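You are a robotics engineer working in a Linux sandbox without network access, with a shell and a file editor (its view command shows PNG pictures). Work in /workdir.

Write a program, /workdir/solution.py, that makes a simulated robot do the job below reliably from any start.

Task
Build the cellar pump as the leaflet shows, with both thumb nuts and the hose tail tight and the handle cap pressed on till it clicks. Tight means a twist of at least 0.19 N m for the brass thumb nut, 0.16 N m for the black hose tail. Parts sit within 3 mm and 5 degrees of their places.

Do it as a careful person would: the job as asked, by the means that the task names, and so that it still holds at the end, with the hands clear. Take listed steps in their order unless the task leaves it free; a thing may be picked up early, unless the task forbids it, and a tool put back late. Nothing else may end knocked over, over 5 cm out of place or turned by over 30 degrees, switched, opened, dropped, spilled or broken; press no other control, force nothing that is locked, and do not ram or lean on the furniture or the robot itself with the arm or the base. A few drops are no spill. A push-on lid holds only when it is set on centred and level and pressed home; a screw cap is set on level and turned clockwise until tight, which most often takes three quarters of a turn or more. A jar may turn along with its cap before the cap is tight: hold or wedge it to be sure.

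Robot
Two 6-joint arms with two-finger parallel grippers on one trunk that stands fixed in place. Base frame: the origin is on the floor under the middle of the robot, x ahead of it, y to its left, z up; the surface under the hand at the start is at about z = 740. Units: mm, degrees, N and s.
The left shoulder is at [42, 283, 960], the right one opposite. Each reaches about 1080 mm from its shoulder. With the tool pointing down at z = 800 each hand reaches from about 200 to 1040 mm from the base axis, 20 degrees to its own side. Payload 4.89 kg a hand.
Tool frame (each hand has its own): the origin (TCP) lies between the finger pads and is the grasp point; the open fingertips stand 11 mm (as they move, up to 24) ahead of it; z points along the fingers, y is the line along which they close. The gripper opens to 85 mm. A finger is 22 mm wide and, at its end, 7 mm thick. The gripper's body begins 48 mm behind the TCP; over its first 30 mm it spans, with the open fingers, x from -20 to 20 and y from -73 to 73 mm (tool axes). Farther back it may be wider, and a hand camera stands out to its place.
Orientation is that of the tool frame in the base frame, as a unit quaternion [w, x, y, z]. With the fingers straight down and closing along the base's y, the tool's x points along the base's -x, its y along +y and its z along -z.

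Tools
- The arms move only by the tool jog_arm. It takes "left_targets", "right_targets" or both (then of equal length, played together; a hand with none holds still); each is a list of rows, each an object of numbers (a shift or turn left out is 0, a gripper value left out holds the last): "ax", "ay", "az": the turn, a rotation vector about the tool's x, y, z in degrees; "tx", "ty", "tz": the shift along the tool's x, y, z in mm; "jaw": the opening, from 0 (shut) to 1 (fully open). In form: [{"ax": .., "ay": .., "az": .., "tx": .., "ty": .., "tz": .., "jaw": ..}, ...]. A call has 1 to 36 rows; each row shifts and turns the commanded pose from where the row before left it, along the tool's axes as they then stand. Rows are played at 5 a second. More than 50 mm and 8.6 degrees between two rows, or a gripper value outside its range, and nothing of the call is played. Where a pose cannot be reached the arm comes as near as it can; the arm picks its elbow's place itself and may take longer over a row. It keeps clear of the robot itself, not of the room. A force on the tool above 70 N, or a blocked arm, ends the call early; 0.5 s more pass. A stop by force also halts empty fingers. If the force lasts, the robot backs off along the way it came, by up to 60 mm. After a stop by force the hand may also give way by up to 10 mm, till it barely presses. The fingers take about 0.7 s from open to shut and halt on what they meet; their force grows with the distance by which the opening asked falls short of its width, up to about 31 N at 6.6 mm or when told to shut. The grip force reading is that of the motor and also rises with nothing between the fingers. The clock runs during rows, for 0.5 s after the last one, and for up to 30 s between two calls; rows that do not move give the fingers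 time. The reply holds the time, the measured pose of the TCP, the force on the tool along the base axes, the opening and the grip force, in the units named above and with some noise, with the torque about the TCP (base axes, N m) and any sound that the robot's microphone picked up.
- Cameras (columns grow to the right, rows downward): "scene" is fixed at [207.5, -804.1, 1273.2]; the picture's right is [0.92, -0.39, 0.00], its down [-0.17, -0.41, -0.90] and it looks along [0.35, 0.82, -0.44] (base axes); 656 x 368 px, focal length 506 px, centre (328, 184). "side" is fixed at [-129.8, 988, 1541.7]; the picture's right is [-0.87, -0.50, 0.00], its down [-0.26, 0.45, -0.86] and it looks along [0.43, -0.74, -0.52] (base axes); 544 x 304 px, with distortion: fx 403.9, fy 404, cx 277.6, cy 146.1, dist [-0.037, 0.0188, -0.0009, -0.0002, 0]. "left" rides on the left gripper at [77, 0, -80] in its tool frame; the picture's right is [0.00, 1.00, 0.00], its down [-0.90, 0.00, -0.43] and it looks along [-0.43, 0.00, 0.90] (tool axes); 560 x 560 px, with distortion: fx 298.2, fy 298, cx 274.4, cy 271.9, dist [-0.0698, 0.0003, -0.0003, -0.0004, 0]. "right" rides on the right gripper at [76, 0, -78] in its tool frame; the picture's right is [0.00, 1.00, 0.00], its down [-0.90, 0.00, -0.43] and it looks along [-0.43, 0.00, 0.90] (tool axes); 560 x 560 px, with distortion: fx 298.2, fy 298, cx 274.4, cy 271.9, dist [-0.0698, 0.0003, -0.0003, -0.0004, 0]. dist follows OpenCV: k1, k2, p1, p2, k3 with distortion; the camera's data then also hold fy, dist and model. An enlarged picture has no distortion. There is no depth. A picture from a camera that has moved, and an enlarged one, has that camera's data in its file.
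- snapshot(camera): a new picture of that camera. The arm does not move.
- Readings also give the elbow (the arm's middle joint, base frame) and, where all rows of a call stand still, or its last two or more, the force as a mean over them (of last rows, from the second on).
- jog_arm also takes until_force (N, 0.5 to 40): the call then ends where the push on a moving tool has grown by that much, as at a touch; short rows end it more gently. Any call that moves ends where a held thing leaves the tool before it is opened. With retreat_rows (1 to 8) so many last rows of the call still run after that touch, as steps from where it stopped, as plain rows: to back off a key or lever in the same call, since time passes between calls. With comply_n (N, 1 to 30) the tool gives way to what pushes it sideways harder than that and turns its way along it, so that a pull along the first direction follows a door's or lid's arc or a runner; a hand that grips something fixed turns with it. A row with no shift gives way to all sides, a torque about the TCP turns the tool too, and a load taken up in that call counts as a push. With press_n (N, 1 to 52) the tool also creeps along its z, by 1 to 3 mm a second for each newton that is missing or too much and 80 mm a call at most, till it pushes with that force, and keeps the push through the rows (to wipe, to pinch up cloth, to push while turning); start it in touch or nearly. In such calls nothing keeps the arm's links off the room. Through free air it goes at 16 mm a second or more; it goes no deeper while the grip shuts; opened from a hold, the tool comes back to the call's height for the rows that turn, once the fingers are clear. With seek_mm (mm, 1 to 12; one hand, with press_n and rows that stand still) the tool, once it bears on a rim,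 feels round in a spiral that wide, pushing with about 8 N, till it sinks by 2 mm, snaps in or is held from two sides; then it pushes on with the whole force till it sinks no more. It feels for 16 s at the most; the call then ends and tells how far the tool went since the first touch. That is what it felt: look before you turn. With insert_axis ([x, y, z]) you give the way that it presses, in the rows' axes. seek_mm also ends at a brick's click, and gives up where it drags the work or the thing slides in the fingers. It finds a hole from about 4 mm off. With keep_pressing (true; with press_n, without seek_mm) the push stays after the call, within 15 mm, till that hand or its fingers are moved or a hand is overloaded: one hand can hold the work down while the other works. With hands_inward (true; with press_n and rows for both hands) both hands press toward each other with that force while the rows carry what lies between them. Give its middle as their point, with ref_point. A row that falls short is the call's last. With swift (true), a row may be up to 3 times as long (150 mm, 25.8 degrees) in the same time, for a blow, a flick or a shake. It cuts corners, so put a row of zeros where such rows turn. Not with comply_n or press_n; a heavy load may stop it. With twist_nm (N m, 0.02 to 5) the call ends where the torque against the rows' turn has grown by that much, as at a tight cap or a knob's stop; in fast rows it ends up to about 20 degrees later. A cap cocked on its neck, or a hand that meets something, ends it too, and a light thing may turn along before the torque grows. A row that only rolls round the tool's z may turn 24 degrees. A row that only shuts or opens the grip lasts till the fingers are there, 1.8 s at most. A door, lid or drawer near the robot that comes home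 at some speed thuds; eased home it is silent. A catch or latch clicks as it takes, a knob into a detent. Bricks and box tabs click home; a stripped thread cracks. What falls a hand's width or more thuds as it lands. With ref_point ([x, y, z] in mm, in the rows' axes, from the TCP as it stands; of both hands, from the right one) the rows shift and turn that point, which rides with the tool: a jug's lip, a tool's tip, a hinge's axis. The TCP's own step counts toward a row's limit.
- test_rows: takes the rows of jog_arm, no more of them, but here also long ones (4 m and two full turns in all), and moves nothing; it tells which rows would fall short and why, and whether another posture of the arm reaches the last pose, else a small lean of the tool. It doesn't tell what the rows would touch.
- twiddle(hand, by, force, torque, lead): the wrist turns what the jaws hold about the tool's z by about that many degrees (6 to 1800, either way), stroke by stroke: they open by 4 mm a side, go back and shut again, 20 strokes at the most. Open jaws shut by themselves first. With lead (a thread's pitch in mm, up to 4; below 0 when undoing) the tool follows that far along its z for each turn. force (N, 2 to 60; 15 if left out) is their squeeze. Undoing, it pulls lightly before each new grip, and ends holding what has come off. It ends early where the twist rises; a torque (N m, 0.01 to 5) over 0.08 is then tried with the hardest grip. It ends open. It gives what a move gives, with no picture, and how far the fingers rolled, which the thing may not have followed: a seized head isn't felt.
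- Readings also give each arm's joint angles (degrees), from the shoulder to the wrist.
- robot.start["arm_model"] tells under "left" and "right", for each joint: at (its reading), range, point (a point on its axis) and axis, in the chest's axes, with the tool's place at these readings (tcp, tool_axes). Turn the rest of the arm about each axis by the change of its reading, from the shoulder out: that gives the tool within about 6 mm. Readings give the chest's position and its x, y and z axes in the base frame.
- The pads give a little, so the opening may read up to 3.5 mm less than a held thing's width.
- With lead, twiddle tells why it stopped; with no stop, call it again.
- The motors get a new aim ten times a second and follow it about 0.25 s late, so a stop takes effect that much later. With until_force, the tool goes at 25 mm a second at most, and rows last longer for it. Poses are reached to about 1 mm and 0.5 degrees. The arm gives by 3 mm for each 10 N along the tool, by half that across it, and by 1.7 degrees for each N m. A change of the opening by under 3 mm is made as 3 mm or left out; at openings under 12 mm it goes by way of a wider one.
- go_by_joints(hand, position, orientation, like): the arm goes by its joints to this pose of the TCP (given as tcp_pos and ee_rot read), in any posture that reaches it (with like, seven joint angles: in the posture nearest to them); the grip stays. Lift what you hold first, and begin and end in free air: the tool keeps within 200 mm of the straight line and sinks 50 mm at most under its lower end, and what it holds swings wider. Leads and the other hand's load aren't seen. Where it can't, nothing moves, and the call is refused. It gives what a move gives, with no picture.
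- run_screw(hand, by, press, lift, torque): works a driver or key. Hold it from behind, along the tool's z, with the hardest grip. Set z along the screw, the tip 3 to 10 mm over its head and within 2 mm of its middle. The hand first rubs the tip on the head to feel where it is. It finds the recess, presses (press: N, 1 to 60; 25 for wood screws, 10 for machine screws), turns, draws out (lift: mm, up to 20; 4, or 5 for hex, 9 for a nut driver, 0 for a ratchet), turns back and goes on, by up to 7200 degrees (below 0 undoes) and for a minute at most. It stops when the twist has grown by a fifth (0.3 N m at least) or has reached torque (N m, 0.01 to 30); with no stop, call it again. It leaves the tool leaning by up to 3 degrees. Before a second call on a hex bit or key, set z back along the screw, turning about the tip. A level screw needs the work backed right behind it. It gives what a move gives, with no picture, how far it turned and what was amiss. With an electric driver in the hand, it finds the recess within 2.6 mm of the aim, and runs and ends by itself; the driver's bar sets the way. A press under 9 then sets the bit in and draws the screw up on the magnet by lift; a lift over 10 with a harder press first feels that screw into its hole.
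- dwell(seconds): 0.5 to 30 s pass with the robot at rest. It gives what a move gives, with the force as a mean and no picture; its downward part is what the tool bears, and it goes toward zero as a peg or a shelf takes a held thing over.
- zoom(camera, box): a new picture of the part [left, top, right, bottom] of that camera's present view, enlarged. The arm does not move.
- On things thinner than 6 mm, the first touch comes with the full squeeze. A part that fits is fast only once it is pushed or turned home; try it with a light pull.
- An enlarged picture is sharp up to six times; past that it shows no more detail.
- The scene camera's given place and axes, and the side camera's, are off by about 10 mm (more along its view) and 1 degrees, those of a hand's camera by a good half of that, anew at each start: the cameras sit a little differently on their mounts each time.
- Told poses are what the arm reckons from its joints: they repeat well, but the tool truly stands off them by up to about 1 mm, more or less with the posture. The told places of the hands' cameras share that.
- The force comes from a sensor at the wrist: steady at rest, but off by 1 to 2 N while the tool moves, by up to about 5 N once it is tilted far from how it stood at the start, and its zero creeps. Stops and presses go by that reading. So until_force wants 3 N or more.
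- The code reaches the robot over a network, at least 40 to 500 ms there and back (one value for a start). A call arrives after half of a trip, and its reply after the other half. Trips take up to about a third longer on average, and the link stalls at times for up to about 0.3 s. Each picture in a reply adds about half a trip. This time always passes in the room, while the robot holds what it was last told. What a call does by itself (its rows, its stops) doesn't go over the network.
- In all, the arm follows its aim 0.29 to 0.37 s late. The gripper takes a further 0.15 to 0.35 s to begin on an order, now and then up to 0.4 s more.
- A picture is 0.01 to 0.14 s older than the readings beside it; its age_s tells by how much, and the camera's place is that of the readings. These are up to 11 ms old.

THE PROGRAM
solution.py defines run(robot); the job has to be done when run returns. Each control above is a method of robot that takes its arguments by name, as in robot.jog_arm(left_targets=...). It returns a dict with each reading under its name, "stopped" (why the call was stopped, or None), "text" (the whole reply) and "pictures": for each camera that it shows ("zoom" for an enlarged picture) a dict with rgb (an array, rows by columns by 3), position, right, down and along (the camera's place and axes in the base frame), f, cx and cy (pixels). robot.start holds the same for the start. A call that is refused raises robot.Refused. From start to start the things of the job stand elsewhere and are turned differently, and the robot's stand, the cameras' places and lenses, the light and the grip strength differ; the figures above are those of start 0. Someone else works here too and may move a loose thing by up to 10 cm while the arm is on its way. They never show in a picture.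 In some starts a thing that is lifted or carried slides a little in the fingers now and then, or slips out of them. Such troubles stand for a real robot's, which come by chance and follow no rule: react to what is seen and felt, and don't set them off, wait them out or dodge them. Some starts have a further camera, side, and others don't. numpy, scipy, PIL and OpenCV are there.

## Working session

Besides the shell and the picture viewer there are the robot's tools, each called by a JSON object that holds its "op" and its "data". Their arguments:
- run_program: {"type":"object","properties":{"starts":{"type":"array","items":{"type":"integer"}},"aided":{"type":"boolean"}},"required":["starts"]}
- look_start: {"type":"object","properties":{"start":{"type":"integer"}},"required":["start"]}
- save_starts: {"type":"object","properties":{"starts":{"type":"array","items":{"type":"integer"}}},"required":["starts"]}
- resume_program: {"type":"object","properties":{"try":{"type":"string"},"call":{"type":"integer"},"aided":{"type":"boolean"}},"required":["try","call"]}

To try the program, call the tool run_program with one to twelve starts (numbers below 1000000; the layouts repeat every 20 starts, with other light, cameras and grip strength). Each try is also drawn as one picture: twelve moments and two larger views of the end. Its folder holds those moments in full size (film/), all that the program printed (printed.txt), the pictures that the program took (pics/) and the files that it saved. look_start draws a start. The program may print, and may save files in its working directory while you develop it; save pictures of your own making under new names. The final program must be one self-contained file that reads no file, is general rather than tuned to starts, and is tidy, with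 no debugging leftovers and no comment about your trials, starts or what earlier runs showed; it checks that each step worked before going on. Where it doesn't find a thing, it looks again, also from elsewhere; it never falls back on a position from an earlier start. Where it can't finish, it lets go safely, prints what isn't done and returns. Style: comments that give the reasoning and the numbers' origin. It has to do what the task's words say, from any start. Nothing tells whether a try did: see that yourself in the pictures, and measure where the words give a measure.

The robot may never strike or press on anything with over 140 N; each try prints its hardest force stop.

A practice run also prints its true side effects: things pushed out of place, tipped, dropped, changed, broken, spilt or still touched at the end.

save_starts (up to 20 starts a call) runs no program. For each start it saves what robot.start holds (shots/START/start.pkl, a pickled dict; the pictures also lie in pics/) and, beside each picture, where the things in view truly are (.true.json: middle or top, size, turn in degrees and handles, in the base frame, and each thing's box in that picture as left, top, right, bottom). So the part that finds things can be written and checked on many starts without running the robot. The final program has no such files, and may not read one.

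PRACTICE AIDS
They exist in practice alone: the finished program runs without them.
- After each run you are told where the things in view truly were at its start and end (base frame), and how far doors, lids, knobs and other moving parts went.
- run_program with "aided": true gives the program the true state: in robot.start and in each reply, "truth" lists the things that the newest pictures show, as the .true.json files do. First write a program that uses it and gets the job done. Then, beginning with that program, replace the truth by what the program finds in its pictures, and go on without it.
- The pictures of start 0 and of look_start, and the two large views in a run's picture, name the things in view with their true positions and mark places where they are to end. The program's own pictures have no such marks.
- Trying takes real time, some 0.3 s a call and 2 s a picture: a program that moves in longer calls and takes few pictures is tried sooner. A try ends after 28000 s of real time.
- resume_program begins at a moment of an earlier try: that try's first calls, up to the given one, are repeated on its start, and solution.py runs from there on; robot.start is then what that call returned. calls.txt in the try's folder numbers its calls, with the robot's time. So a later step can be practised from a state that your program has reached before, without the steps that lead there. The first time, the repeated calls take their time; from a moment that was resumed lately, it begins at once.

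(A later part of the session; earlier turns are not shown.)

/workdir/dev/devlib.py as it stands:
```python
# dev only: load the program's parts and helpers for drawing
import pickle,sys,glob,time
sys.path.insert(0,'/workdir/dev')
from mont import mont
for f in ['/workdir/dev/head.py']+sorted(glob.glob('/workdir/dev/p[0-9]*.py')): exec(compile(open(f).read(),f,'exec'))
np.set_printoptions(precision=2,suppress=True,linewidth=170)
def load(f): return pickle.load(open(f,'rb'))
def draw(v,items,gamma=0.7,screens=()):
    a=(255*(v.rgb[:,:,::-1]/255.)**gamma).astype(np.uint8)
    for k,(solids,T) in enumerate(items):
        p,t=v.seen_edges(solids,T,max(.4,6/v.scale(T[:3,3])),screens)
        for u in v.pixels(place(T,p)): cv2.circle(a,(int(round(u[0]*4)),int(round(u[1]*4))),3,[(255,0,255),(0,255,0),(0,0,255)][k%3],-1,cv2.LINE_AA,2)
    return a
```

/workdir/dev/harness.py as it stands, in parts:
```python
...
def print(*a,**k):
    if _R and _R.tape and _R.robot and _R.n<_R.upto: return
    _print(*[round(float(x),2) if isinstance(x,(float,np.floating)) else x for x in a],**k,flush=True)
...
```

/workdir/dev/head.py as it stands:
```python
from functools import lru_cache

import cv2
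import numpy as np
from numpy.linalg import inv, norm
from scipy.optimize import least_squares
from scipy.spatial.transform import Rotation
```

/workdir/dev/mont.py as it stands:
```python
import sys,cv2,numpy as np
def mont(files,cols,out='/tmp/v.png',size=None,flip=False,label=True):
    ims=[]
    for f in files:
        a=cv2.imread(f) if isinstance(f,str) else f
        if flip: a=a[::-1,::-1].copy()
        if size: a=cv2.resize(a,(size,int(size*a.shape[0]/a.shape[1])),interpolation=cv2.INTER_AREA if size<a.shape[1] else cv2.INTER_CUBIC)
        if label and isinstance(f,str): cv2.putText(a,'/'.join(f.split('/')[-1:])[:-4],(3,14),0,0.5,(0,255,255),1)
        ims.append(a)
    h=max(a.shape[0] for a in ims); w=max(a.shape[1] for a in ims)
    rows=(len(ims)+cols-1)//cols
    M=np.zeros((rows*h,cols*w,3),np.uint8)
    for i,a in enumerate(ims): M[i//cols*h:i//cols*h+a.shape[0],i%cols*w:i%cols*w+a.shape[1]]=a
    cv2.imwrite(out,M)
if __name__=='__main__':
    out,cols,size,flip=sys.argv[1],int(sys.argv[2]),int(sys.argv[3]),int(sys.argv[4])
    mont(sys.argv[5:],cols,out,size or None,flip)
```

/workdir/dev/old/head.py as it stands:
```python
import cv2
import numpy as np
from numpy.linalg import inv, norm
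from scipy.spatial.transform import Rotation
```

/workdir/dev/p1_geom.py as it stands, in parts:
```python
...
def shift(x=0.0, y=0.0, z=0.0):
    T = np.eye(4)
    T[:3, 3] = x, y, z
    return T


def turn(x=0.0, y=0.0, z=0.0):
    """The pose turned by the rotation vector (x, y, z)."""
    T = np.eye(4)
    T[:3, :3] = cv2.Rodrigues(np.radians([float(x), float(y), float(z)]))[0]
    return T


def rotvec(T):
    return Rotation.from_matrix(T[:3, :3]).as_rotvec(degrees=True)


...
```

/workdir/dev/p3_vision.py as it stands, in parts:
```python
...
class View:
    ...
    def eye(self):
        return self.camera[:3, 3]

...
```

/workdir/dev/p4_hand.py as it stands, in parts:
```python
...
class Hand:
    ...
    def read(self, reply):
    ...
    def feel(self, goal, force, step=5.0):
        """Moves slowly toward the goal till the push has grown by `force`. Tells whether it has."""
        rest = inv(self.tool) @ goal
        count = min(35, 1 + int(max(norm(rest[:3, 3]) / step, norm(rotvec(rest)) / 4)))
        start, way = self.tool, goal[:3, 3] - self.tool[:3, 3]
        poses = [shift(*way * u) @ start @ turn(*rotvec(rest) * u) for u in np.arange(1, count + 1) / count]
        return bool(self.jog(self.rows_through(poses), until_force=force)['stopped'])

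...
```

```bash
cd /workdir/runs/007_start4; cut -c1-170 printed.txt | sed 's/stopped in row.*hand): /../' | head -105
```

```text
#3 calibrate right [652.82   5.63 758.11] [ -0.07   0.18 -90.28] 0.73
#5 calibrate right [653.24   5.62 757.54] [ -0.09   0.2  -90.3 ] 0.73
#7 calibrate right [652.88   5.82 753.1 ] [  0.3    0.18 -90.14] 0.65
#9 calibrate right [652.86   3.44 757.33] [ -0.46   0.12 -90.1 ] 0.66
#11 calibrate right [660.12  11.49 757.13] [  0.18  -0.21 -90.3 ] 0.74
#13 calibrate right [657.26  -2.34 758.04] [ -0.49  -0.06 -90.3 ] 0.74
#13   correction [-0.26  4.39  6.   -0.18  0.04 -0.63] foot [660.59   4.14 753.89] [ -0.14  -0.23 -89.7 ] cost 14.88
#16 calibrate left [663.55   4.82 746.05] [  0.02  -0.25 -90.02] 0.77
#18 calibrate left [663.24   5.2  745.58] [  0.03  -0.27 -89.98] 0.76
#20 calibrate left [666.16   5.4  747.04] [  0.32  -0.46 -90.04] 0.7
#22 calibrate left [663.05   2.51 746.4 ] [  0.14   0.06 -89.87] 0.69
#24 calibrate left [660.16   2.59 745.94] [ -0.22   0.08 -90.02] 0.74
#26 calibrate left [661.48   8.63 745.71] [  0.3   -0.13 -89.99] 0.79
#26   correction [-0.34  0.52 -6.6   0.16  0.13  0.19] foot [660.13   5.82 751.81] [  0.11   0.05 -90.1 ] cost 12.71
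   [30] jog_arm stopped=..the force on the tool changed by as much as was asked; the commanded pose now lies on the row's line, as far along a
touch 85 85.2 41.39 [ 0.1 -0.2  0. ] 10.8
   [37] jog_arm stopped=..the force on the tool changed by as much as was asked; the commanded pose now lies on the row's line, as far along a
touch 60 60.3 46.89 [-0.1  0.   0.5] 18.99
   [43] jog_arm stopped=..the force on the tool changed by as much as was asked; the commanded pose now lies on the row's line, as far along a
touch 34 34.5 23.39 [-0.3 -0.3  0.6] 23.42
   [48] jog_arm stopped=..the force on the tool changed by as much as was asked; the commanded pose now lies on the row's line, as far along a
touch 10 10.5 24.29 [0.4 0.1 0.6] 24.65
   [53] jog_arm stopped=..the force on the tool changed by as much as was asked; the commanded pose now lies on the row's line, as far along a
touch 0 0.0 23.89 [ 0.4 -0.1  0.1] 24.41
#55 ===== strainer ring
#55   grip left [548.   177.   776.46   0.     0.    -6.  ] room 11.34
#59   measure strainer ring [548. 177. 752.] [0. 0. 1.] -96.0 [0.]
#61   measure strainer ring [548. 177. 752.] [0. 0. 1.] -96.0 [0.]
#64   closed 57.9 [ 0.5 -0.3 -0.1]
#66   measure strainer ring [548.08 177.12 795.62] [-0.   -0.01  1.  ] -96.06 [0.]
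#66   in hand [ 0.09 -0.25 25.98] [ 0.01 -0.01 -1.  ] was [-0.09  0.1  24.3 ] gap 57.9
#70   measure strainer ring [660.66   5.87 794.53] [-0.  0.  1.] -60.31 [0.]
#70   in hand [ 0.09 -0.25 25.98] [ 0.01 -0.01 -1.  ] was [ 0.09 -0.25 25.98] gap 57.9
#70   foot [660.13   5.82 751.81] [  0.11   0.05 -90.1 ] 0.0
#70   off [-0.53 -0.07 -0.02] 0 0.16
#75   measure strainer ring [659.94   5.32 793.92] [-0. -0.  1.] -60.31 [0.]
#75   in hand [ 0.09 -0.25 25.98] [ 0.01 -0.01 -1.  ] was [ 0.09 -0.25 25.98] gap 57.9
#75   foot [660.13   5.82 751.81] [  0.11   0.05 -90.1 ] 0.0
#75   off [0.18 0.48 0.58] 0 0.09
#80   measure strainer ring [659.95   5.62 794.73] [0.01 0.   1.  ] -60.32 [0.]
#80   in hand [ 0.09 -0.25 25.98] [ 0.01 -0.01 -1.  ] was [ 0.09 -0.25 25.98] gap 57.9
#80   foot [660.13   5.82 751.81] [  0.11   0.05 -90.1 ] 0.0
#80   off [ 0.17  0.18 -0.22] 0 0.39
   [85] jog_arm stopped=..the force on the tool changed by as much as was asked; the commanded pose now lies on the row's line, as far along a
#85   lowered True [-0.22  0.12 -1.18] [-0.2 -0.5  0.9] [ 0.07 -0.03  0.02]
#86   rest [-0.22  0.12 -1.18] [-0.7 -0.3  0.4] [ 0.06 -0.1   0.02]
#89   measure strainer ring [659.94   5.92 760.32] [-0. -0.  1.] -60.31 [0.]
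#89   seated at [-0.12 -0.18  8.52]
   truth {'name': 'slotted strainer ring', 'centre': [660.0, 6.0, 772.0], 'yaw': -60.0, 'tilt': 0, 'foot_top_z': [762.0, 782.0]}
#89 ===== casing
#89   grip left [754.82 247.51 772.64   0.     0.   -46.  ] room 11.44
#94   measure casing [754.82 247.51 752.  ] [0. 0. 1.] -178.0 [0.]
#96   measure casing [754.82 247.51 752.  ] [0. 0. 1.] -178.0 [0.]
#101   closed 72.0 [-0.1 -0.4  1.3]
#103   measure casing [754.92 247.71 796.9 ] [-0.  0.  1.] -178.0 [0.]
#103   in hand [ 0.54 -0.46 20.3 ] [-0. -0. -1.] was [ 0.54 -0.46 20.3 ] gap 72.0
#107   measure casing [660.01   5.87 837.9 ] [-0.   -0.01  1.  ] -90.15 [0.]
#107   in hand [ 0.54 -0.46 20.3 ] [-0. -0. -1.] was [ 0.54 -0.46 20.3 ] gap 72.0
#107   foot [660.13   5.82 751.81] [  0.11   0.05 -90.1 ] 0.0
#107   off [ 0.1  -0.11  0.51] 0.06 0.46
   [112] jog_arm stopped=..the force on the tool changed by as much as was asked; the commanded pose now lies on the row's line, as far along
#112   lowered True [ 0.35 -0.04  0.49] [ 0.2 -0.1  0.2] [ 0.03 -0.03  0.01]
#113   rest [0.35 0.06 0.49] [-0.2  0.4  0.6] [ 0.02 -0.04  0.03]
#116   measure casing [660.47   5.74 781.9 ] [-0.  0.  1.] -90.26 [0.]
#116   seated at [ 0.02  0.36 30.1 ]
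   truth {'name': 'yellow pump casing', 'centre': [636.0, 5.0, 804.0], 'yaw': -90.0, 'tilt': 1, 'foot_top_z': [780.0, 827.0]}
#116 ===== shaft
#116   grip right [ 595.   -145.    822.61    0.      0.     -0.  ] room 22.72
#120   measure shaft [ 594.77 -145.08  752.69] [0.02 0.   1.  ] -90.0 [0.79]
#123   measure shaft [ 594.77 -145.18  751.16] [0.04 0.   1.  ] -90.0 [0.66]
#128   closed 6.0 [-0.5  0.1  0.9]
#130   measure shaft [ 594.64 -144.8   796.15] [0.05 0.01 1.  ] -90.0 [0.61]
#130   in hand [ 1.12  0.55 71.16] [-0.05  0.01 -1.  ] was [ 1.29  0.58 70.44] gap 6.0
#134   measure shaft [659.49   5.99 815.83] [ 0.01 -0.01  1.  ] -90.01 [0.65]
#134   in hand [ 1.63  0.53 71.28] [-0.06 -0.   -1.  ] was [ 1.12  0.55 71.16] gap 6.0
#134   foot [660.69   5.12 753.64] [ -0.11  -0.05 -89.76] 0.55
#134   off [ 1.21 -0.85  1.81] 0 0.92
#139   measure shaft [659.16   5.35 817.07] [ 0.03 -0.    1.  ] -89.9 [0.63]
#139   in hand [ 3.03  0.46 71.67] [-0.08 -0.   -1.  ] was [ 1.63  0.53 71.28] gap 6.0
#139   foot [660.61   5.01 753.77] [ -0.12   0.01 -89.76] 0.54
#139   off [ 1.47 -0.32  0.7 ] 0 2.01
#144   measure shaft [658.45   4.9  817.19] [0.04 0.   1.  ] -89.42 [0.58]
#144   in hand [ 5.63  0.76 71.9 ] [-0.13 -0.   -0.99] was [ 3.03  0.46 71.67] gap 6.0
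#144   foot [660.84   5.32 753.46] [ -0.14  -0.11 -89.77] 0.54
#144   off [2.4  0.46 0.27] 0 2.29
   [149] jog_arm stopped=..the force on the tool changed by as much as was asked; the commanded pose now lies on the row's line, as far along
#149   lowered True [-0.52  0.32 15.72] [-0.9 -0.3  0.9] [ 0.09 -0.15  0.02]
#150   rest [-0.42  0.32 15.72] [-0.8 -0.3  0.5] [ 0.07 -0.12  0.02]
#153   measure shaft [660.68   5.33 784.78] [ 0.02 -0.    1.  ] -89.43 [0.16]
#153   seated at [ 0.43  0.58 32.97]
   truth {'name': 'white ceramic shaft', 'centre': [637.0, 5.0, 805.0], 'yaw': -91.0, 'tilt': 57, 'foot_top_z': [784.0, 826.0]}
#153 ===== impeller
#153   grip right [ 674.   -124.    799.96    0.      0.      9.  ] room 10.23
#157   measure impeller [ 674.42 -124.29  753.73] [-0.  0.  1.] 158.14 [0.73]
#160   measure impeller [ 674.58 -124.13  753.55] [-0.  0.  1.] 158.93 [0.73]
#165   closed 19.5 [-0.5 -0.1  0.3]
#167   measure impeller [ 674.28 -123.9   798.02] [-0.  0.  1.] 159.07 [0.65]
#167   in hand [ 0.62 -0.   49.18] [ 0.    0.01 -1.  ] was [ 0.23 -0.09 49.45] gap 19.5
#171   measure impeller [660.7    6.04 838.4 ] [-0.   -0.01  1.  ] 149.8 [0.54]
#171   in hand [ 0.11  0.14 50.2 ] [-0.    0.01 -1.  ] was [ 0.62 -0.   49.18] gap 19.5
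#171   foot [660.35   5.02 753.85] [ -0.2    0.03 -89.78] 0.56
#171   measure shaft [660.68   5.33 784.78] [ 0.02 -0.    1.  ] -89.43 [0.]
#171   off [ 1.3  -0.95  3.44] 0 0.36
#176   measure impeller [662.07   5.06 842.64] [-0.  0.  1.] 149.83 [0.55]
#176   in hand [ 0.24  0.26 50.06] [-0.    0.01 -1.  ] was [ 0.11  0.14 50.2 ] gap 19.5
```

```bash
cd /workdir
cat >> dev/devlib.py <<'EOF'
def tape(run):
    out=[]
    with open(glob.glob(f'/workdir/runs/{run}*/tape.pkl')[0],'rb') as f:
        while True:
            try: out.append(pickle.load(f))
            except EOFError: return out
def pic(t,n):
    p=dict(list(t[n][2]['pictures'].values())[0]); p['rgb']=cv2.imdecode(p['rgb'],1); return p
def bgr(t,n,g=0.75):
    a=(255*(pic(t,n)['rgb'][:,:,::-1]/255.)**g).astype(np.uint8); cv2.putText(a,str(n),(5,25),0,.8,(0,0,255),2); return a
def toolof(r,side):
    w,*v=r[side+'_ee_rot']; T=shift(*r[side+'_tcp_pos']); T[:3,:3]=Rotation.from_quat([*v,w]).as_matrix(); return T
EOF
cat > /tmp/t7.py <<'EOF'
exec(open('/workdir/dev/devlib.py').read())
t=tape('007'); last={}
for n,(name,kw,r) in enumerate(t[:116]):
    if name=='jog_arm' and 'left_targets' in kw and n>68 and n<112:
        D=np.eye(4)
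        for row in kw['left_targets']: D=D@shift(*[row.get(k,0) for k in('tx','ty','tz')])@turn(*[row.get(k,0) for k in('ax','ay','az')])
        got=inv(last['left'])@toolof(r,'left')
        if norm(D[:3,3])<3 and norm(D[:3,3])>0: print(n,'cmd',D[:3,3],rotvec(D),'got',got[:3,3],rotvec(got))
    if 'left_ee_rot' in r: last['left']=toolof(r,'left')
print([k for k in t[198][2]])
mont([bgr(t,n) for n in (130,144,191,198)],4,size=400)
EOF
python3 /tmp/t7.py
```

```text
71 cmd [0.47 0.13 0.02] [-0.15  0.05 -0.  ] got [ 1.17 -0.03  0.11] [-0.55 -0.15 -0.  ]
72 cmd [-0.69  0.16 -0.08] [ 0.41  0.2  -0.  ] got [-1.3   0.88  0.1 ] [0.44 0.59 0.  ]
73 cmd [ 0.61 -0.71 -0.17] [-0.03 -0.39  0.  ] got [ 0.33 -0.98 -0.89] [ 0.01 -0.47  0.  ]
74 cmd [0.29 0.26 0.72] [-0.04  0.08 -0.  ] got [ 0.71 -0.04  1.3 ] [ 0. -0.  0.]
76 cmd [-0.43  0.31 -0.59] [-0.04  0.08 -0.  ] got [-0.28  1.1  -0.91] [ 0. -0.  0.]
77 cmd [-0.15 -0.79  0.32] [-0.04  0.08 -0.  ] got [-0.61 -1.15  0.11] [ 0. -0.  0.]
78 cmd [0.46 0.36 0.22] [-0.04  0.08 -0.  ] got [ 0.8   0.22 -0.1 ] [ 0. -0.  0.]
79 cmd [-0.33  0.14  0.32] [-0.04  0.08 -0.  ] got [-0.27  0.08  0.1 ] [-0.01  0.47 -0.  ]
81 cmd [-0.06  0.06  0.22] [-0.03 -0.39  0.  ] got [0.22 0.01 0.1 ] [ 0.01 -0.47  0.  ]
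82 cmd [-0.28  0.05  0.12] [-0.04  0.08  0.  ] got [-1.12 -0.05  0.2 ] [ 0. -0.  0.]
83 cmd [ 0.83  0.1  -0.08] [-0.04  0.08  0.  ] got [1.12 0.06 0.2 ] [ 0. -0.  0.]
84 cmd [-0.28  0.05 -0.28] [-0.04  0.08  0.  ] got [-0.05  0.09 -0.  ] [ 0. -0.  0.]
97 cmd [ 0.41 -0.27  0.36] [ 0.08 -0.41 -0.01] got [ 0.21  0.07 -0.1 ] [ 0.18 -0.45  0.05]
98 cmd [ 0.2  -0.33  0.46] [-0.11  0.04 -0.05] got [ 0.56 -0.57  1.2 ] [-0.35 -0.23 -0.04]
99 cmd [-0.36  0.25 -0.74] [ 0.24  0.27 -0.01] got [ 0.06 -0.07 -1.3 ] [0.35 0.23 0.04]
100 cmd [-0.42  0.32  0.56] [-0.11  0.04 -0.05] got [-0.48  0.93  1.1 ] [ 0.  0. -0.]
108 cmd [-0.14 -0.07 -0.51] [ 0.22  0.4  -0.06] got [ 0.2  -0.08 -0.7 ] [ 0.22  0.7  -0.51]
109 cmd [-0.35  0.01  0.19] [-0.   -0.3   0.45] got [ 0.07 -0.07  0.5 ] [ 0.15 -0.07  0.51]
110 cmd [-0.41  0.09 -0.31] [-0.15 -0.23 -0.06] got [-1.15 -0.36 -0.2 ] [-0.33 -0.74  0.  ]
111 cmd [ 0.74  0.45 -0.11] [ 0.18  0.51 -0.06] got [ 0.65  0.32 -0.21] [ 0.44  0.78 -0.  ]
['stopped', 'text', '3.09 times; it has an f, cx and cy of its own', 'truth', 'pictures']
```

View /tmp/v.png

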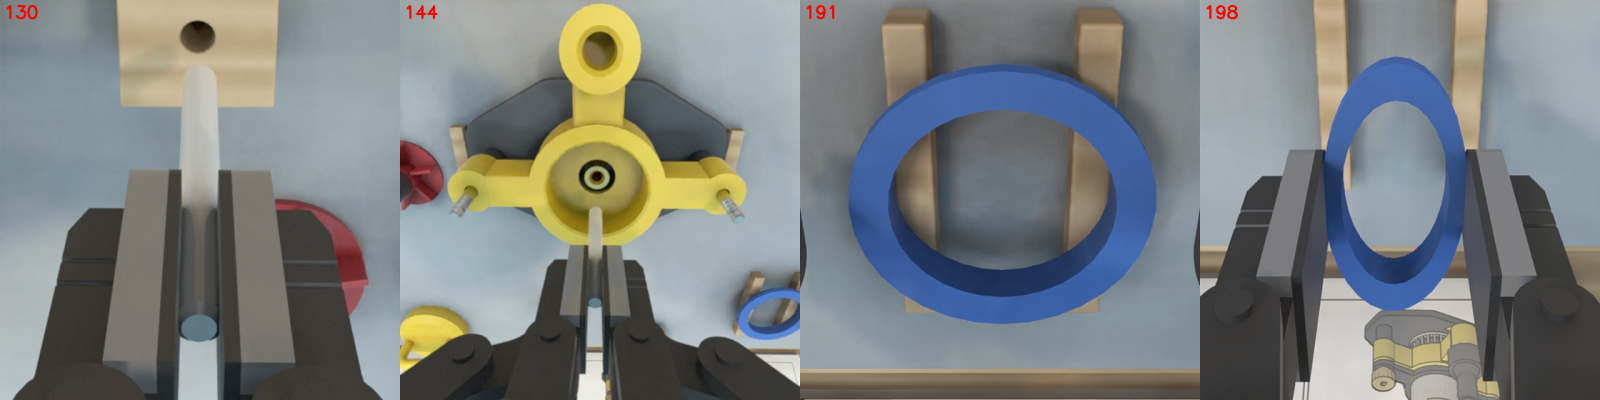

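```bash
cd /workdir; ls; ls dev runs; wc -l dev/*.py
```

```text
dev
pics
runs
shots
solution.py
start0
dev:
build.py
cal5.pkl
cal6.pkl
cal7.pkl
devlib.py
dims.py
harness.py
head.py
lib0.py
mont.py
old
p1_geom.py
p2_parts.py
p3_vision.py
p4_hand.py
p6_job.py
x_arm.py
y_test.py

runs:
002_start0
003_start0
004_start0
005_start4
006_start4
007_start4
   13 dev/build.py
   25 dev/devlib.py
  105 dev/dims.py
   50 dev/harness.py
    8 dev/head.py
   67 dev/lib0.py
   17 dev/mont.py
  194 dev/p1_geom.py
   93 dev/p2_parts.py
  120 dev/p3_vision.py
  158 dev/p4_hand.py
  273 dev/p6_job.py
   35 dev/x_arm.py
   26 dev/y_test.py
 1184 total
```

```bash
cd /workdir/dev; cat head.py p1_geom.py p2_parts.py
```

```text
from functools import lru_cache

import cv2
import numpy as np
from numpy.linalg import inv, norm
from scipy.optimize import least_squares
from scipy.spatial.transform import Rotation

# ------------------------------------------------------------------ poses (4 x 4, mm and degrees)

UP = np.array([0.0, 0.0, 1.0])


def unit(v):
    v = np.asarray(v, float)
    return v / np.maximum(norm(v, axis=-1, keepdims=True), 1e-12)


def shift(x=0.0, y=0.0, z=0.0):
    T = np.eye(4)
    T[:3, 3] = x, y, z
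    return T


def turn(x=0.0, y=0.0, z=0.0):
    """The pose turned by the rotation vector (x, y, z)."""
    T = np.eye(4)
    T[:3, :3] = cv2.Rodrigues(np.radians([float(x), float(y), float(z)]))[0]
    return T


def rotvec(T):
    return Rotation.from_matrix(T[:3, :3]).as_rotvec(degrees=True)


def place(T, points):
    return np.asarray(points, float) @ T[:3, :3].T + T[:3, 3]


def angle(a, b):
    return float(np.degrees(np.arctan2(norm(np.cross(a, b)), np.dot(a, b))))


def swing(a, b):
    """The shortest turn that takes direction a to direction b."""
    axis = np.cross(a, b)
    if norm(axis) < 1e-9:
        axis = np.cross(a, [0.6, 0.8, 0.0])
    return turn(*unit(axis) * angle(a, b))


def about(point, T):
    """The turn T carried out about a point."""
    return shift(*point) @ T @ shift(*-np.asarray(point, float))


def heading(v):
    return float(np.degrees(np.arctan2(v[1], v[0])))


def wrap(a, period=360.0):
    return (a + period / 2) % period - period / 2


# ------------------------------------------------------------------ shapes


def segment(a, b, step):
    """Points along a straight edge, and its direction at each."""
    a, b = np.asarray(a, float), np.asarray(b, float)
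    n = max(1, round(norm(b - a) / step))
    return a + np.outer((np.arange(n) + 0.5) / n, b - a), np.tile(unit(b - a), (n, 1))


class Lathe:
    """A turned solid: outer and inner profile as (radius, height) pairs from the bottom up."""

    CELL = 0.125  # mm to a cell of the distance table over radius and height

    def __init__(self, outer, inner=(), at=np.eye(4), rims=True):
        self.outer, self.inner = np.array(outer, float), np.array(inner, float).reshape(-1, 2)
        self.at, self.back, self.rims = at, inv(at), rims
        self.low = np.array([0.0, self.outer[0, 1] - 2])
        self.high = self.outer.max(0) + 2
        closing = self.inner[::-1] if len(self.inner) else self.outer[[-1, 0]] * [0, 1]
        section = np.zeros(((self.high - self.low) / self.CELL + 2).astype(int)[::-1], np.uint8)
        corners = (np.vstack([self.outer, closing]) - self.low) / self.CELL
        cv2.fillPoly(section, [np.round(corners).astype(np.int32)], 1)
        out, deep = (cv2.distanceTransform(m, cv2.DIST_L2, 5) for m in (1 - section, section))
        self.table = (out - np.maximum(deep - 1, 0)) * self.CELL

    def distance(self, points):
        p = place(self.back, points)
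        r, z = np.hypot(p[..., 0], p[..., 1]), p[..., 2]
        rc, zc = np.minimum(r, self.high[0]), np.clip(z, self.low[1], self.high[1])
        cell = self.table[((zc - self.low[1]) / self.CELL + 0.5).astype(int),
                          (rc / self.CELL + 0.5).astype(int)]
        return cell + np.hypot(r - rc, z - zc)

    def edges(self, eye, step):
        """Its rims, and the outlines of its walls as seen from the eye."""
        ex, ey, ez = place(self.back, eye)
        found = []
        for r, z in np.vstack([self.outer, self.inner]) if self.rims else ():
            a = np.linspace(0, 2 * np.pi, max(10, round(2 * np.pi * r / step)), endpoint=False)
            c, s = np.cos(a), np.sin(a)
            found.append((np.c_[r * c, r * s, np.full(len(a), z)], np.c_[-s, c, 0 * a]))
        for (r0, z0), (r1, z1) in zip(self.outer, self.outer[1:]):
            if z1 - z0 > 1.5:
                # The line of sight grazes the cone where its radius at the eye's height
                # equals the eye's distance from the axis along that meridian.
                graze = (r0 + (r1 - r0) * (ez - z0) / (z1 - z0)) / max(np.hypot(ex, ey), 1e-6)
                for side in (-1, 1) if abs(graze) < 0.9 else ():
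                    a = np.arctan2(ey, ex) + side * np.arccos(graze)
                    c, s = np.cos(a), np.sin(a)
                    found.append(segment((r0 * c, r0 * s, z0), (r1 * c, r1 * s, z1), step))
        return [(place(self.at, p), t @ self.at[:3, :3].T) for p, t in found]

    def skin(self, step):
        """Points all over its outside."""
        profile = np.vstack([self.outer[:1] * [0, 1], self.outer, self.outer[-1:] * [0, 1]])
        if len(self.inner):
            profile[[0, -1]] = self.inner[[0, -1]]
        rings = np.vstack([profile] + [segment(a, b, step)[0] for a, b in zip(profile, profile[1:])
                                       if norm(b - a) > step])
        return place(self.at, [(r * np.cos(a), r * np.sin(a), z) for r, z in rings
                               for a in np.linspace(0, 2 * np.pi, int(2 * np.pi * r / step) + 2)])


class Prism:
    """A convex outline (anticlockwise) drawn up from one height to another."""

    def __init__(self, outline, low, high, at=np.eye(4), sides=None):
        self.outline, self.low, self.high = np.array(outline, float), low, high
        self.at, self.back = at, inv(at)
        self.sides = list(zip(self.outline, np.roll(self.outline, -1, 0)))
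        along = unit([b - a for a, b in self.sides])
        self.normals = np.c_[along[:, 1], -along[:, 0]]
        self.offsets = (self.normals * self.outline).sum(1)
        self.shown = self.sides if sides is None else [self.sides[i] for i in sides]

    def distance(self, points):
        x, y, z = np.moveaxis(place(self.back, points), -1, 0)
        far = np.maximum(self.low - z, z - self.high)
        for (nx, ny), offset in zip(self.normals, self.offsets):
            far = np.maximum(far, x * nx + y * ny - offset)
        return far

    def edges(self, eye, step):
        found = [segment((*a, z), (*b, z), step) for z in (self.low, self.high) for a, b in self.shown]
        return [(place(self.at, p), t @ self.at[:3, :3].T) for p, t in found]

    def skin(self, step):
        """Points all over its sides."""
        rim = np.vstack([self.outline] + [segment(a, b, step)[0] for a, b in self.sides])
        heights = np.linspace(self.low, self.high, int((self.high - self.low) / step) + 2)
        return place(self.at, [(x, y, z) for x, y in rim for z in heights])


def box(x0, x1, y0, y1, z0, z1, sides=None):
    (x0, x1), (y0, y1) = sorted((x0, x1)), sorted((y0, y1))
    return Prism([(x0, y0), (x1, y0), (x1, y1), (x0, y1)], z0, z1, sides=sides)


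def tube(outer, inner, low, high, x=0.0, y=0.0):
    bore = [(inner, low), (inner, high)] if inner else ()
    return Lathe([(outer, low), (outer, high)], bore, shift(x, y))


def rod(a, b, radius):
    a, b = np.array(a, float), np.array(b, float)
    return Lathe([(radius, 0), (radius, norm(b - a))], at=shift(*a) @ swing(UP, b - a), rims=False)


def distance(solids, points):
    """About how far each point is from the nearest of the solids; below 0 inside."""
    return np.min([solid.distance(points) for solid in solids], axis=0)


def skin(solids, step):
    return np.vstack([solid.skin(step) for solid in solids])


def edges(solids, eye, step):
    found = [edge for solid in solids for edge in solid.edges(eye, step)]
    return np.vstack([p for p, _ in found]), np.vstack([t for _, t in found])


def hidden(solids, points, eye):
    """Which points the solids hide from the eye. Each line of sight is walked in steps as long
    as the free room round it, and of 0.7 mm at least."""
    ray, left = unit(eye - points), norm(eye - points, axis=1)
    gone, blocked = np.full(len(points), 0.7), np.zeros(len(points), bool)
    live = np.arange(len(points))
    for count in range(40):
        if not len(live):
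            break
        room = distance(solids, points[live] + ray[live] * gone[live, None])
        blocked[live] = room < -0.15
        gone[live] += np.maximum(room, 0.7 + 0.1 * count)
        live = live[~blocked[live] & (gone[live] < left[live])]
    return blocked
# ------------------------------------------------------------------ the kit
# Sizes were measured on enlarged pictures of the parts. A part's frame has its origin in the
# middle of its underside and z up its axis. On the built pump x runs along the two studs and
# -y points along the foot's arrow, where the leaflet has the outlet and the motor's label.

STUD, OUTLET = 66.0, 68.0  # the studs' and the outlet's distance from the pump's axis
BOARD = 12.0  # the work board's thickness


class Part:
    def __init__(self, name, solids, colour, period=None):
        """period: the turn (degrees) after which it looks the same; None if it is round."""
        self.name, self.solids, self.colour, self.period = name, solids, colour, period
        self.skin = skin(solids, 4.0)
        self.height = float(self.skin[:, 2].max())
        self.middle = np.array([0.0, 0.0, self.height / 2])
        self.radius = float(norm(self.skin - self.middle, axis=1).max())


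FOOT = Part('pump foot', [
    Prism([(82.7, -21.2), (82.7, 21.2), (30.5, 49.3), (-30.5, 49.3),
           (-82.7, 21.2), (-82.7, -21.2), (-30.5, -49.3), (30.5, -49.3)], 0, 9.1),
    Lathe([(24.3, 9.7), (24.3, 11.8), (22.4, 13.8)]),
    Lathe([(7, 13.8), (7, 33.8)], [(3.1, 13.8), (3.1, 32.3), (4.55, 33.8)]),
    *[tube(9, 0, 9.7, 29.4, x) for x in (-STUD, STUD)],
    *[Lathe([(3, 29.4), (3, 77), (2.2, 78)], at=shift(x)) for x in (-STUD, STUD)]], 'black', 180)
STRAINER = Part('strainer ring', [
    Lathe([(29, 0), (29, 20)], [(26, 0), (25, 1), (25, 19), (26, 20)])], 'steel')
CASING = Part('casing', [
    Lathe([(36, 0), (36, 25.8)], [(11, 0), (11, 4.9), (25.4, 4.9), (25.4, 24.3), (26.9, 25.8)]),
    tube(15, 6.5, 0, 44, 0, -OUTLET), box(-12, 12, -58, -34, 0, 22, (1, 3)),
    *[tube(12, 3.55, 0, 25.8, x) for x in (-STUD, STUD)],
    *[box(35 * s, 58 * s, -8.9, 8.9, 0, 25.8, (0, 2)) for s in (-1, 1)]], 'yellow', 360)
SHAFT = Part('shaft', [Lathe([(3, 0), (3, 65.3), (2.3, 66)])], 'white')
IMPELLER = Part('impeller', [
    Lathe([(23.3, 0), (23.3, 2.5), (9.9, 2.5), (9.9, 43)], [(3.35, 0), (3.35, 43)])], 'red')
SEAL = Part('sealing ring', [
    Lathe([(24.8, 0), (24.8, 5), (29.4, 5), (29.4, 8)], [(21.8, 0), (21.8, 8)])], 'blue')
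MOTOR = Part('motor', [
    Lathe([(33.9, 0), (33.9, 6), (27.9, 6), (27.9, 79.4), (24.8, 79.4), (24.8, 88)],
          [(12, 0), (12, 50), (0, 50), (0, 88)]),
    *[tube(12, 3.75, 0, 6, x) for x in (-STUD, STUD)],
    *[box(33 * s, 58 * s, -8.8, 8.8, 0, 6, (0, 2)) for s in (-1, 1)]], 'black', 180)
NUT = Part('thumb nut', [
    Lathe([(8, 0), (8, 5), (12.8, 5), (12.8, 16)], [(3.3, 0), (3.3, 16)])], 'brass')
POPPET = Part('valve poppet', [
    Lathe([(5.9, 0), (5.9, 11.9), (10.5, 11.9), (10.5, 14.7), (9.8, 15.4),
           (4.9, 15.4), (4.9, 28), (3.9, 29)])], 'green')
TAIL = Part('hose tail', [
    Lathe([(19.5, 0), (19.5, 21.5), (14.9, 21.5), (9.6, 30.3), (9.6, 34), (10.8, 34), (9.4, 42.3),
           (10.8, 42.3), (9.4, 50.7), (10.8, 50.7), (9.4, 59)],
          [(15.5, 0), (15.5, 18), (7.1, 26), (7.1, 59)])], 'black')
CAP = Part('handle cap', [
    Lathe([(29.1, 0), (29.1, 11), (24.1, 16)]), rod((-12.7, 0, 38), (12.7, 0, 38), 4),
    *[rod((19 * s, 0, 16), (19 * s, 0, 32.4), 4) for s in (-1, 1)],
    *[rod((19 * s, 0, 32.4), (12.7 * s, 0, 38), 4) for s in (-1, 1)]], 'yellow', 180)

# What is glued to the work board, in the frame of the foot that stands in its nest: the board,
# the nest's four strips, the shaft's block, the low block beside it and the seal's two rails.
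SHAFT_BLOCK = box(134, 166, -81, -49, 0, 26)
FIXTURES = [box(-350, 350, -120, 200, -BOARD, 0),
            *[box(-20, 20, 50 * s, 59 * s, 0, 7) for s in (-1, 1)],
            *[box(82 * s, 91 * s, -20, 20, 0, 7) for s in (-1, 1)],
            SHAFT_BLOCK, box(197, 227, -80, -50, 0, 10),
            *[box(-150 + 13 * s, -150 + 22 * s, 99, 167, 0, 9) for s in (-1, 1)]]
# The bench top, and the room that is left to the leaflet's stand and the wall behind the board.
BENCH = [box(-1200, 1200, -600, 700, -100, -BOARD),
         Prism([(212, -BOARD), (700, -BOARD), (700, 270), (418, 270)], -270, 270,
               turn(z=90) @ turn(x=90)),
         box(-1200, 1200, 420, 700, -BOARD, 400)]


def tip_depth(gap):
    """How far the fingertips stand ahead of the TCP: they swing on links 57 mm long."""
    return float(np.sqrt(57.15 ** 2 - (gap / 2 - 5.2) ** 2) - 32.5)


@lru_cache(maxsize=None)
def gripper(gap):
    """The gripper in its tool frame at an opening of so many whole mm, as the other hand's
    camera shows it, and points all over it."""
    tip, half = tip_depth(gap), gap / 2
    knuckle = (61 + 14 * (gap / 85) ** 0.7, -65 - 0.3 * gap)
    solids = [box(-19, 19, -24, 24, -105, -49), tube(38, 0, -160, -103),
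              box(62, 99, -15, 15, -120, -84), box(38, 62, -6, 6, -130, -104),
              box(-54, -29, -22, 22, -123, -85)]
    for s in (-1, 1):
        links = [(half + 1, tip - 38), (5, -80), (knuckle[0], knuckle[1] - 7), (knuckle[0], knuckle[1] + 6),
                 (half + 32, tip - 45), (half + 13, tip - 38)]
        solids += [box(-11, 11, s * half, s * (half + 7), tip - 38, tip),
                   box(-8, 8, s * (half + 7), s * (half + 13), tip - 38, tip - 6),
                   Prism(links, -17, 17, turn(z=90 * s) @ turn(x=90))]
    return solids, skin(solids, 5.0)
```

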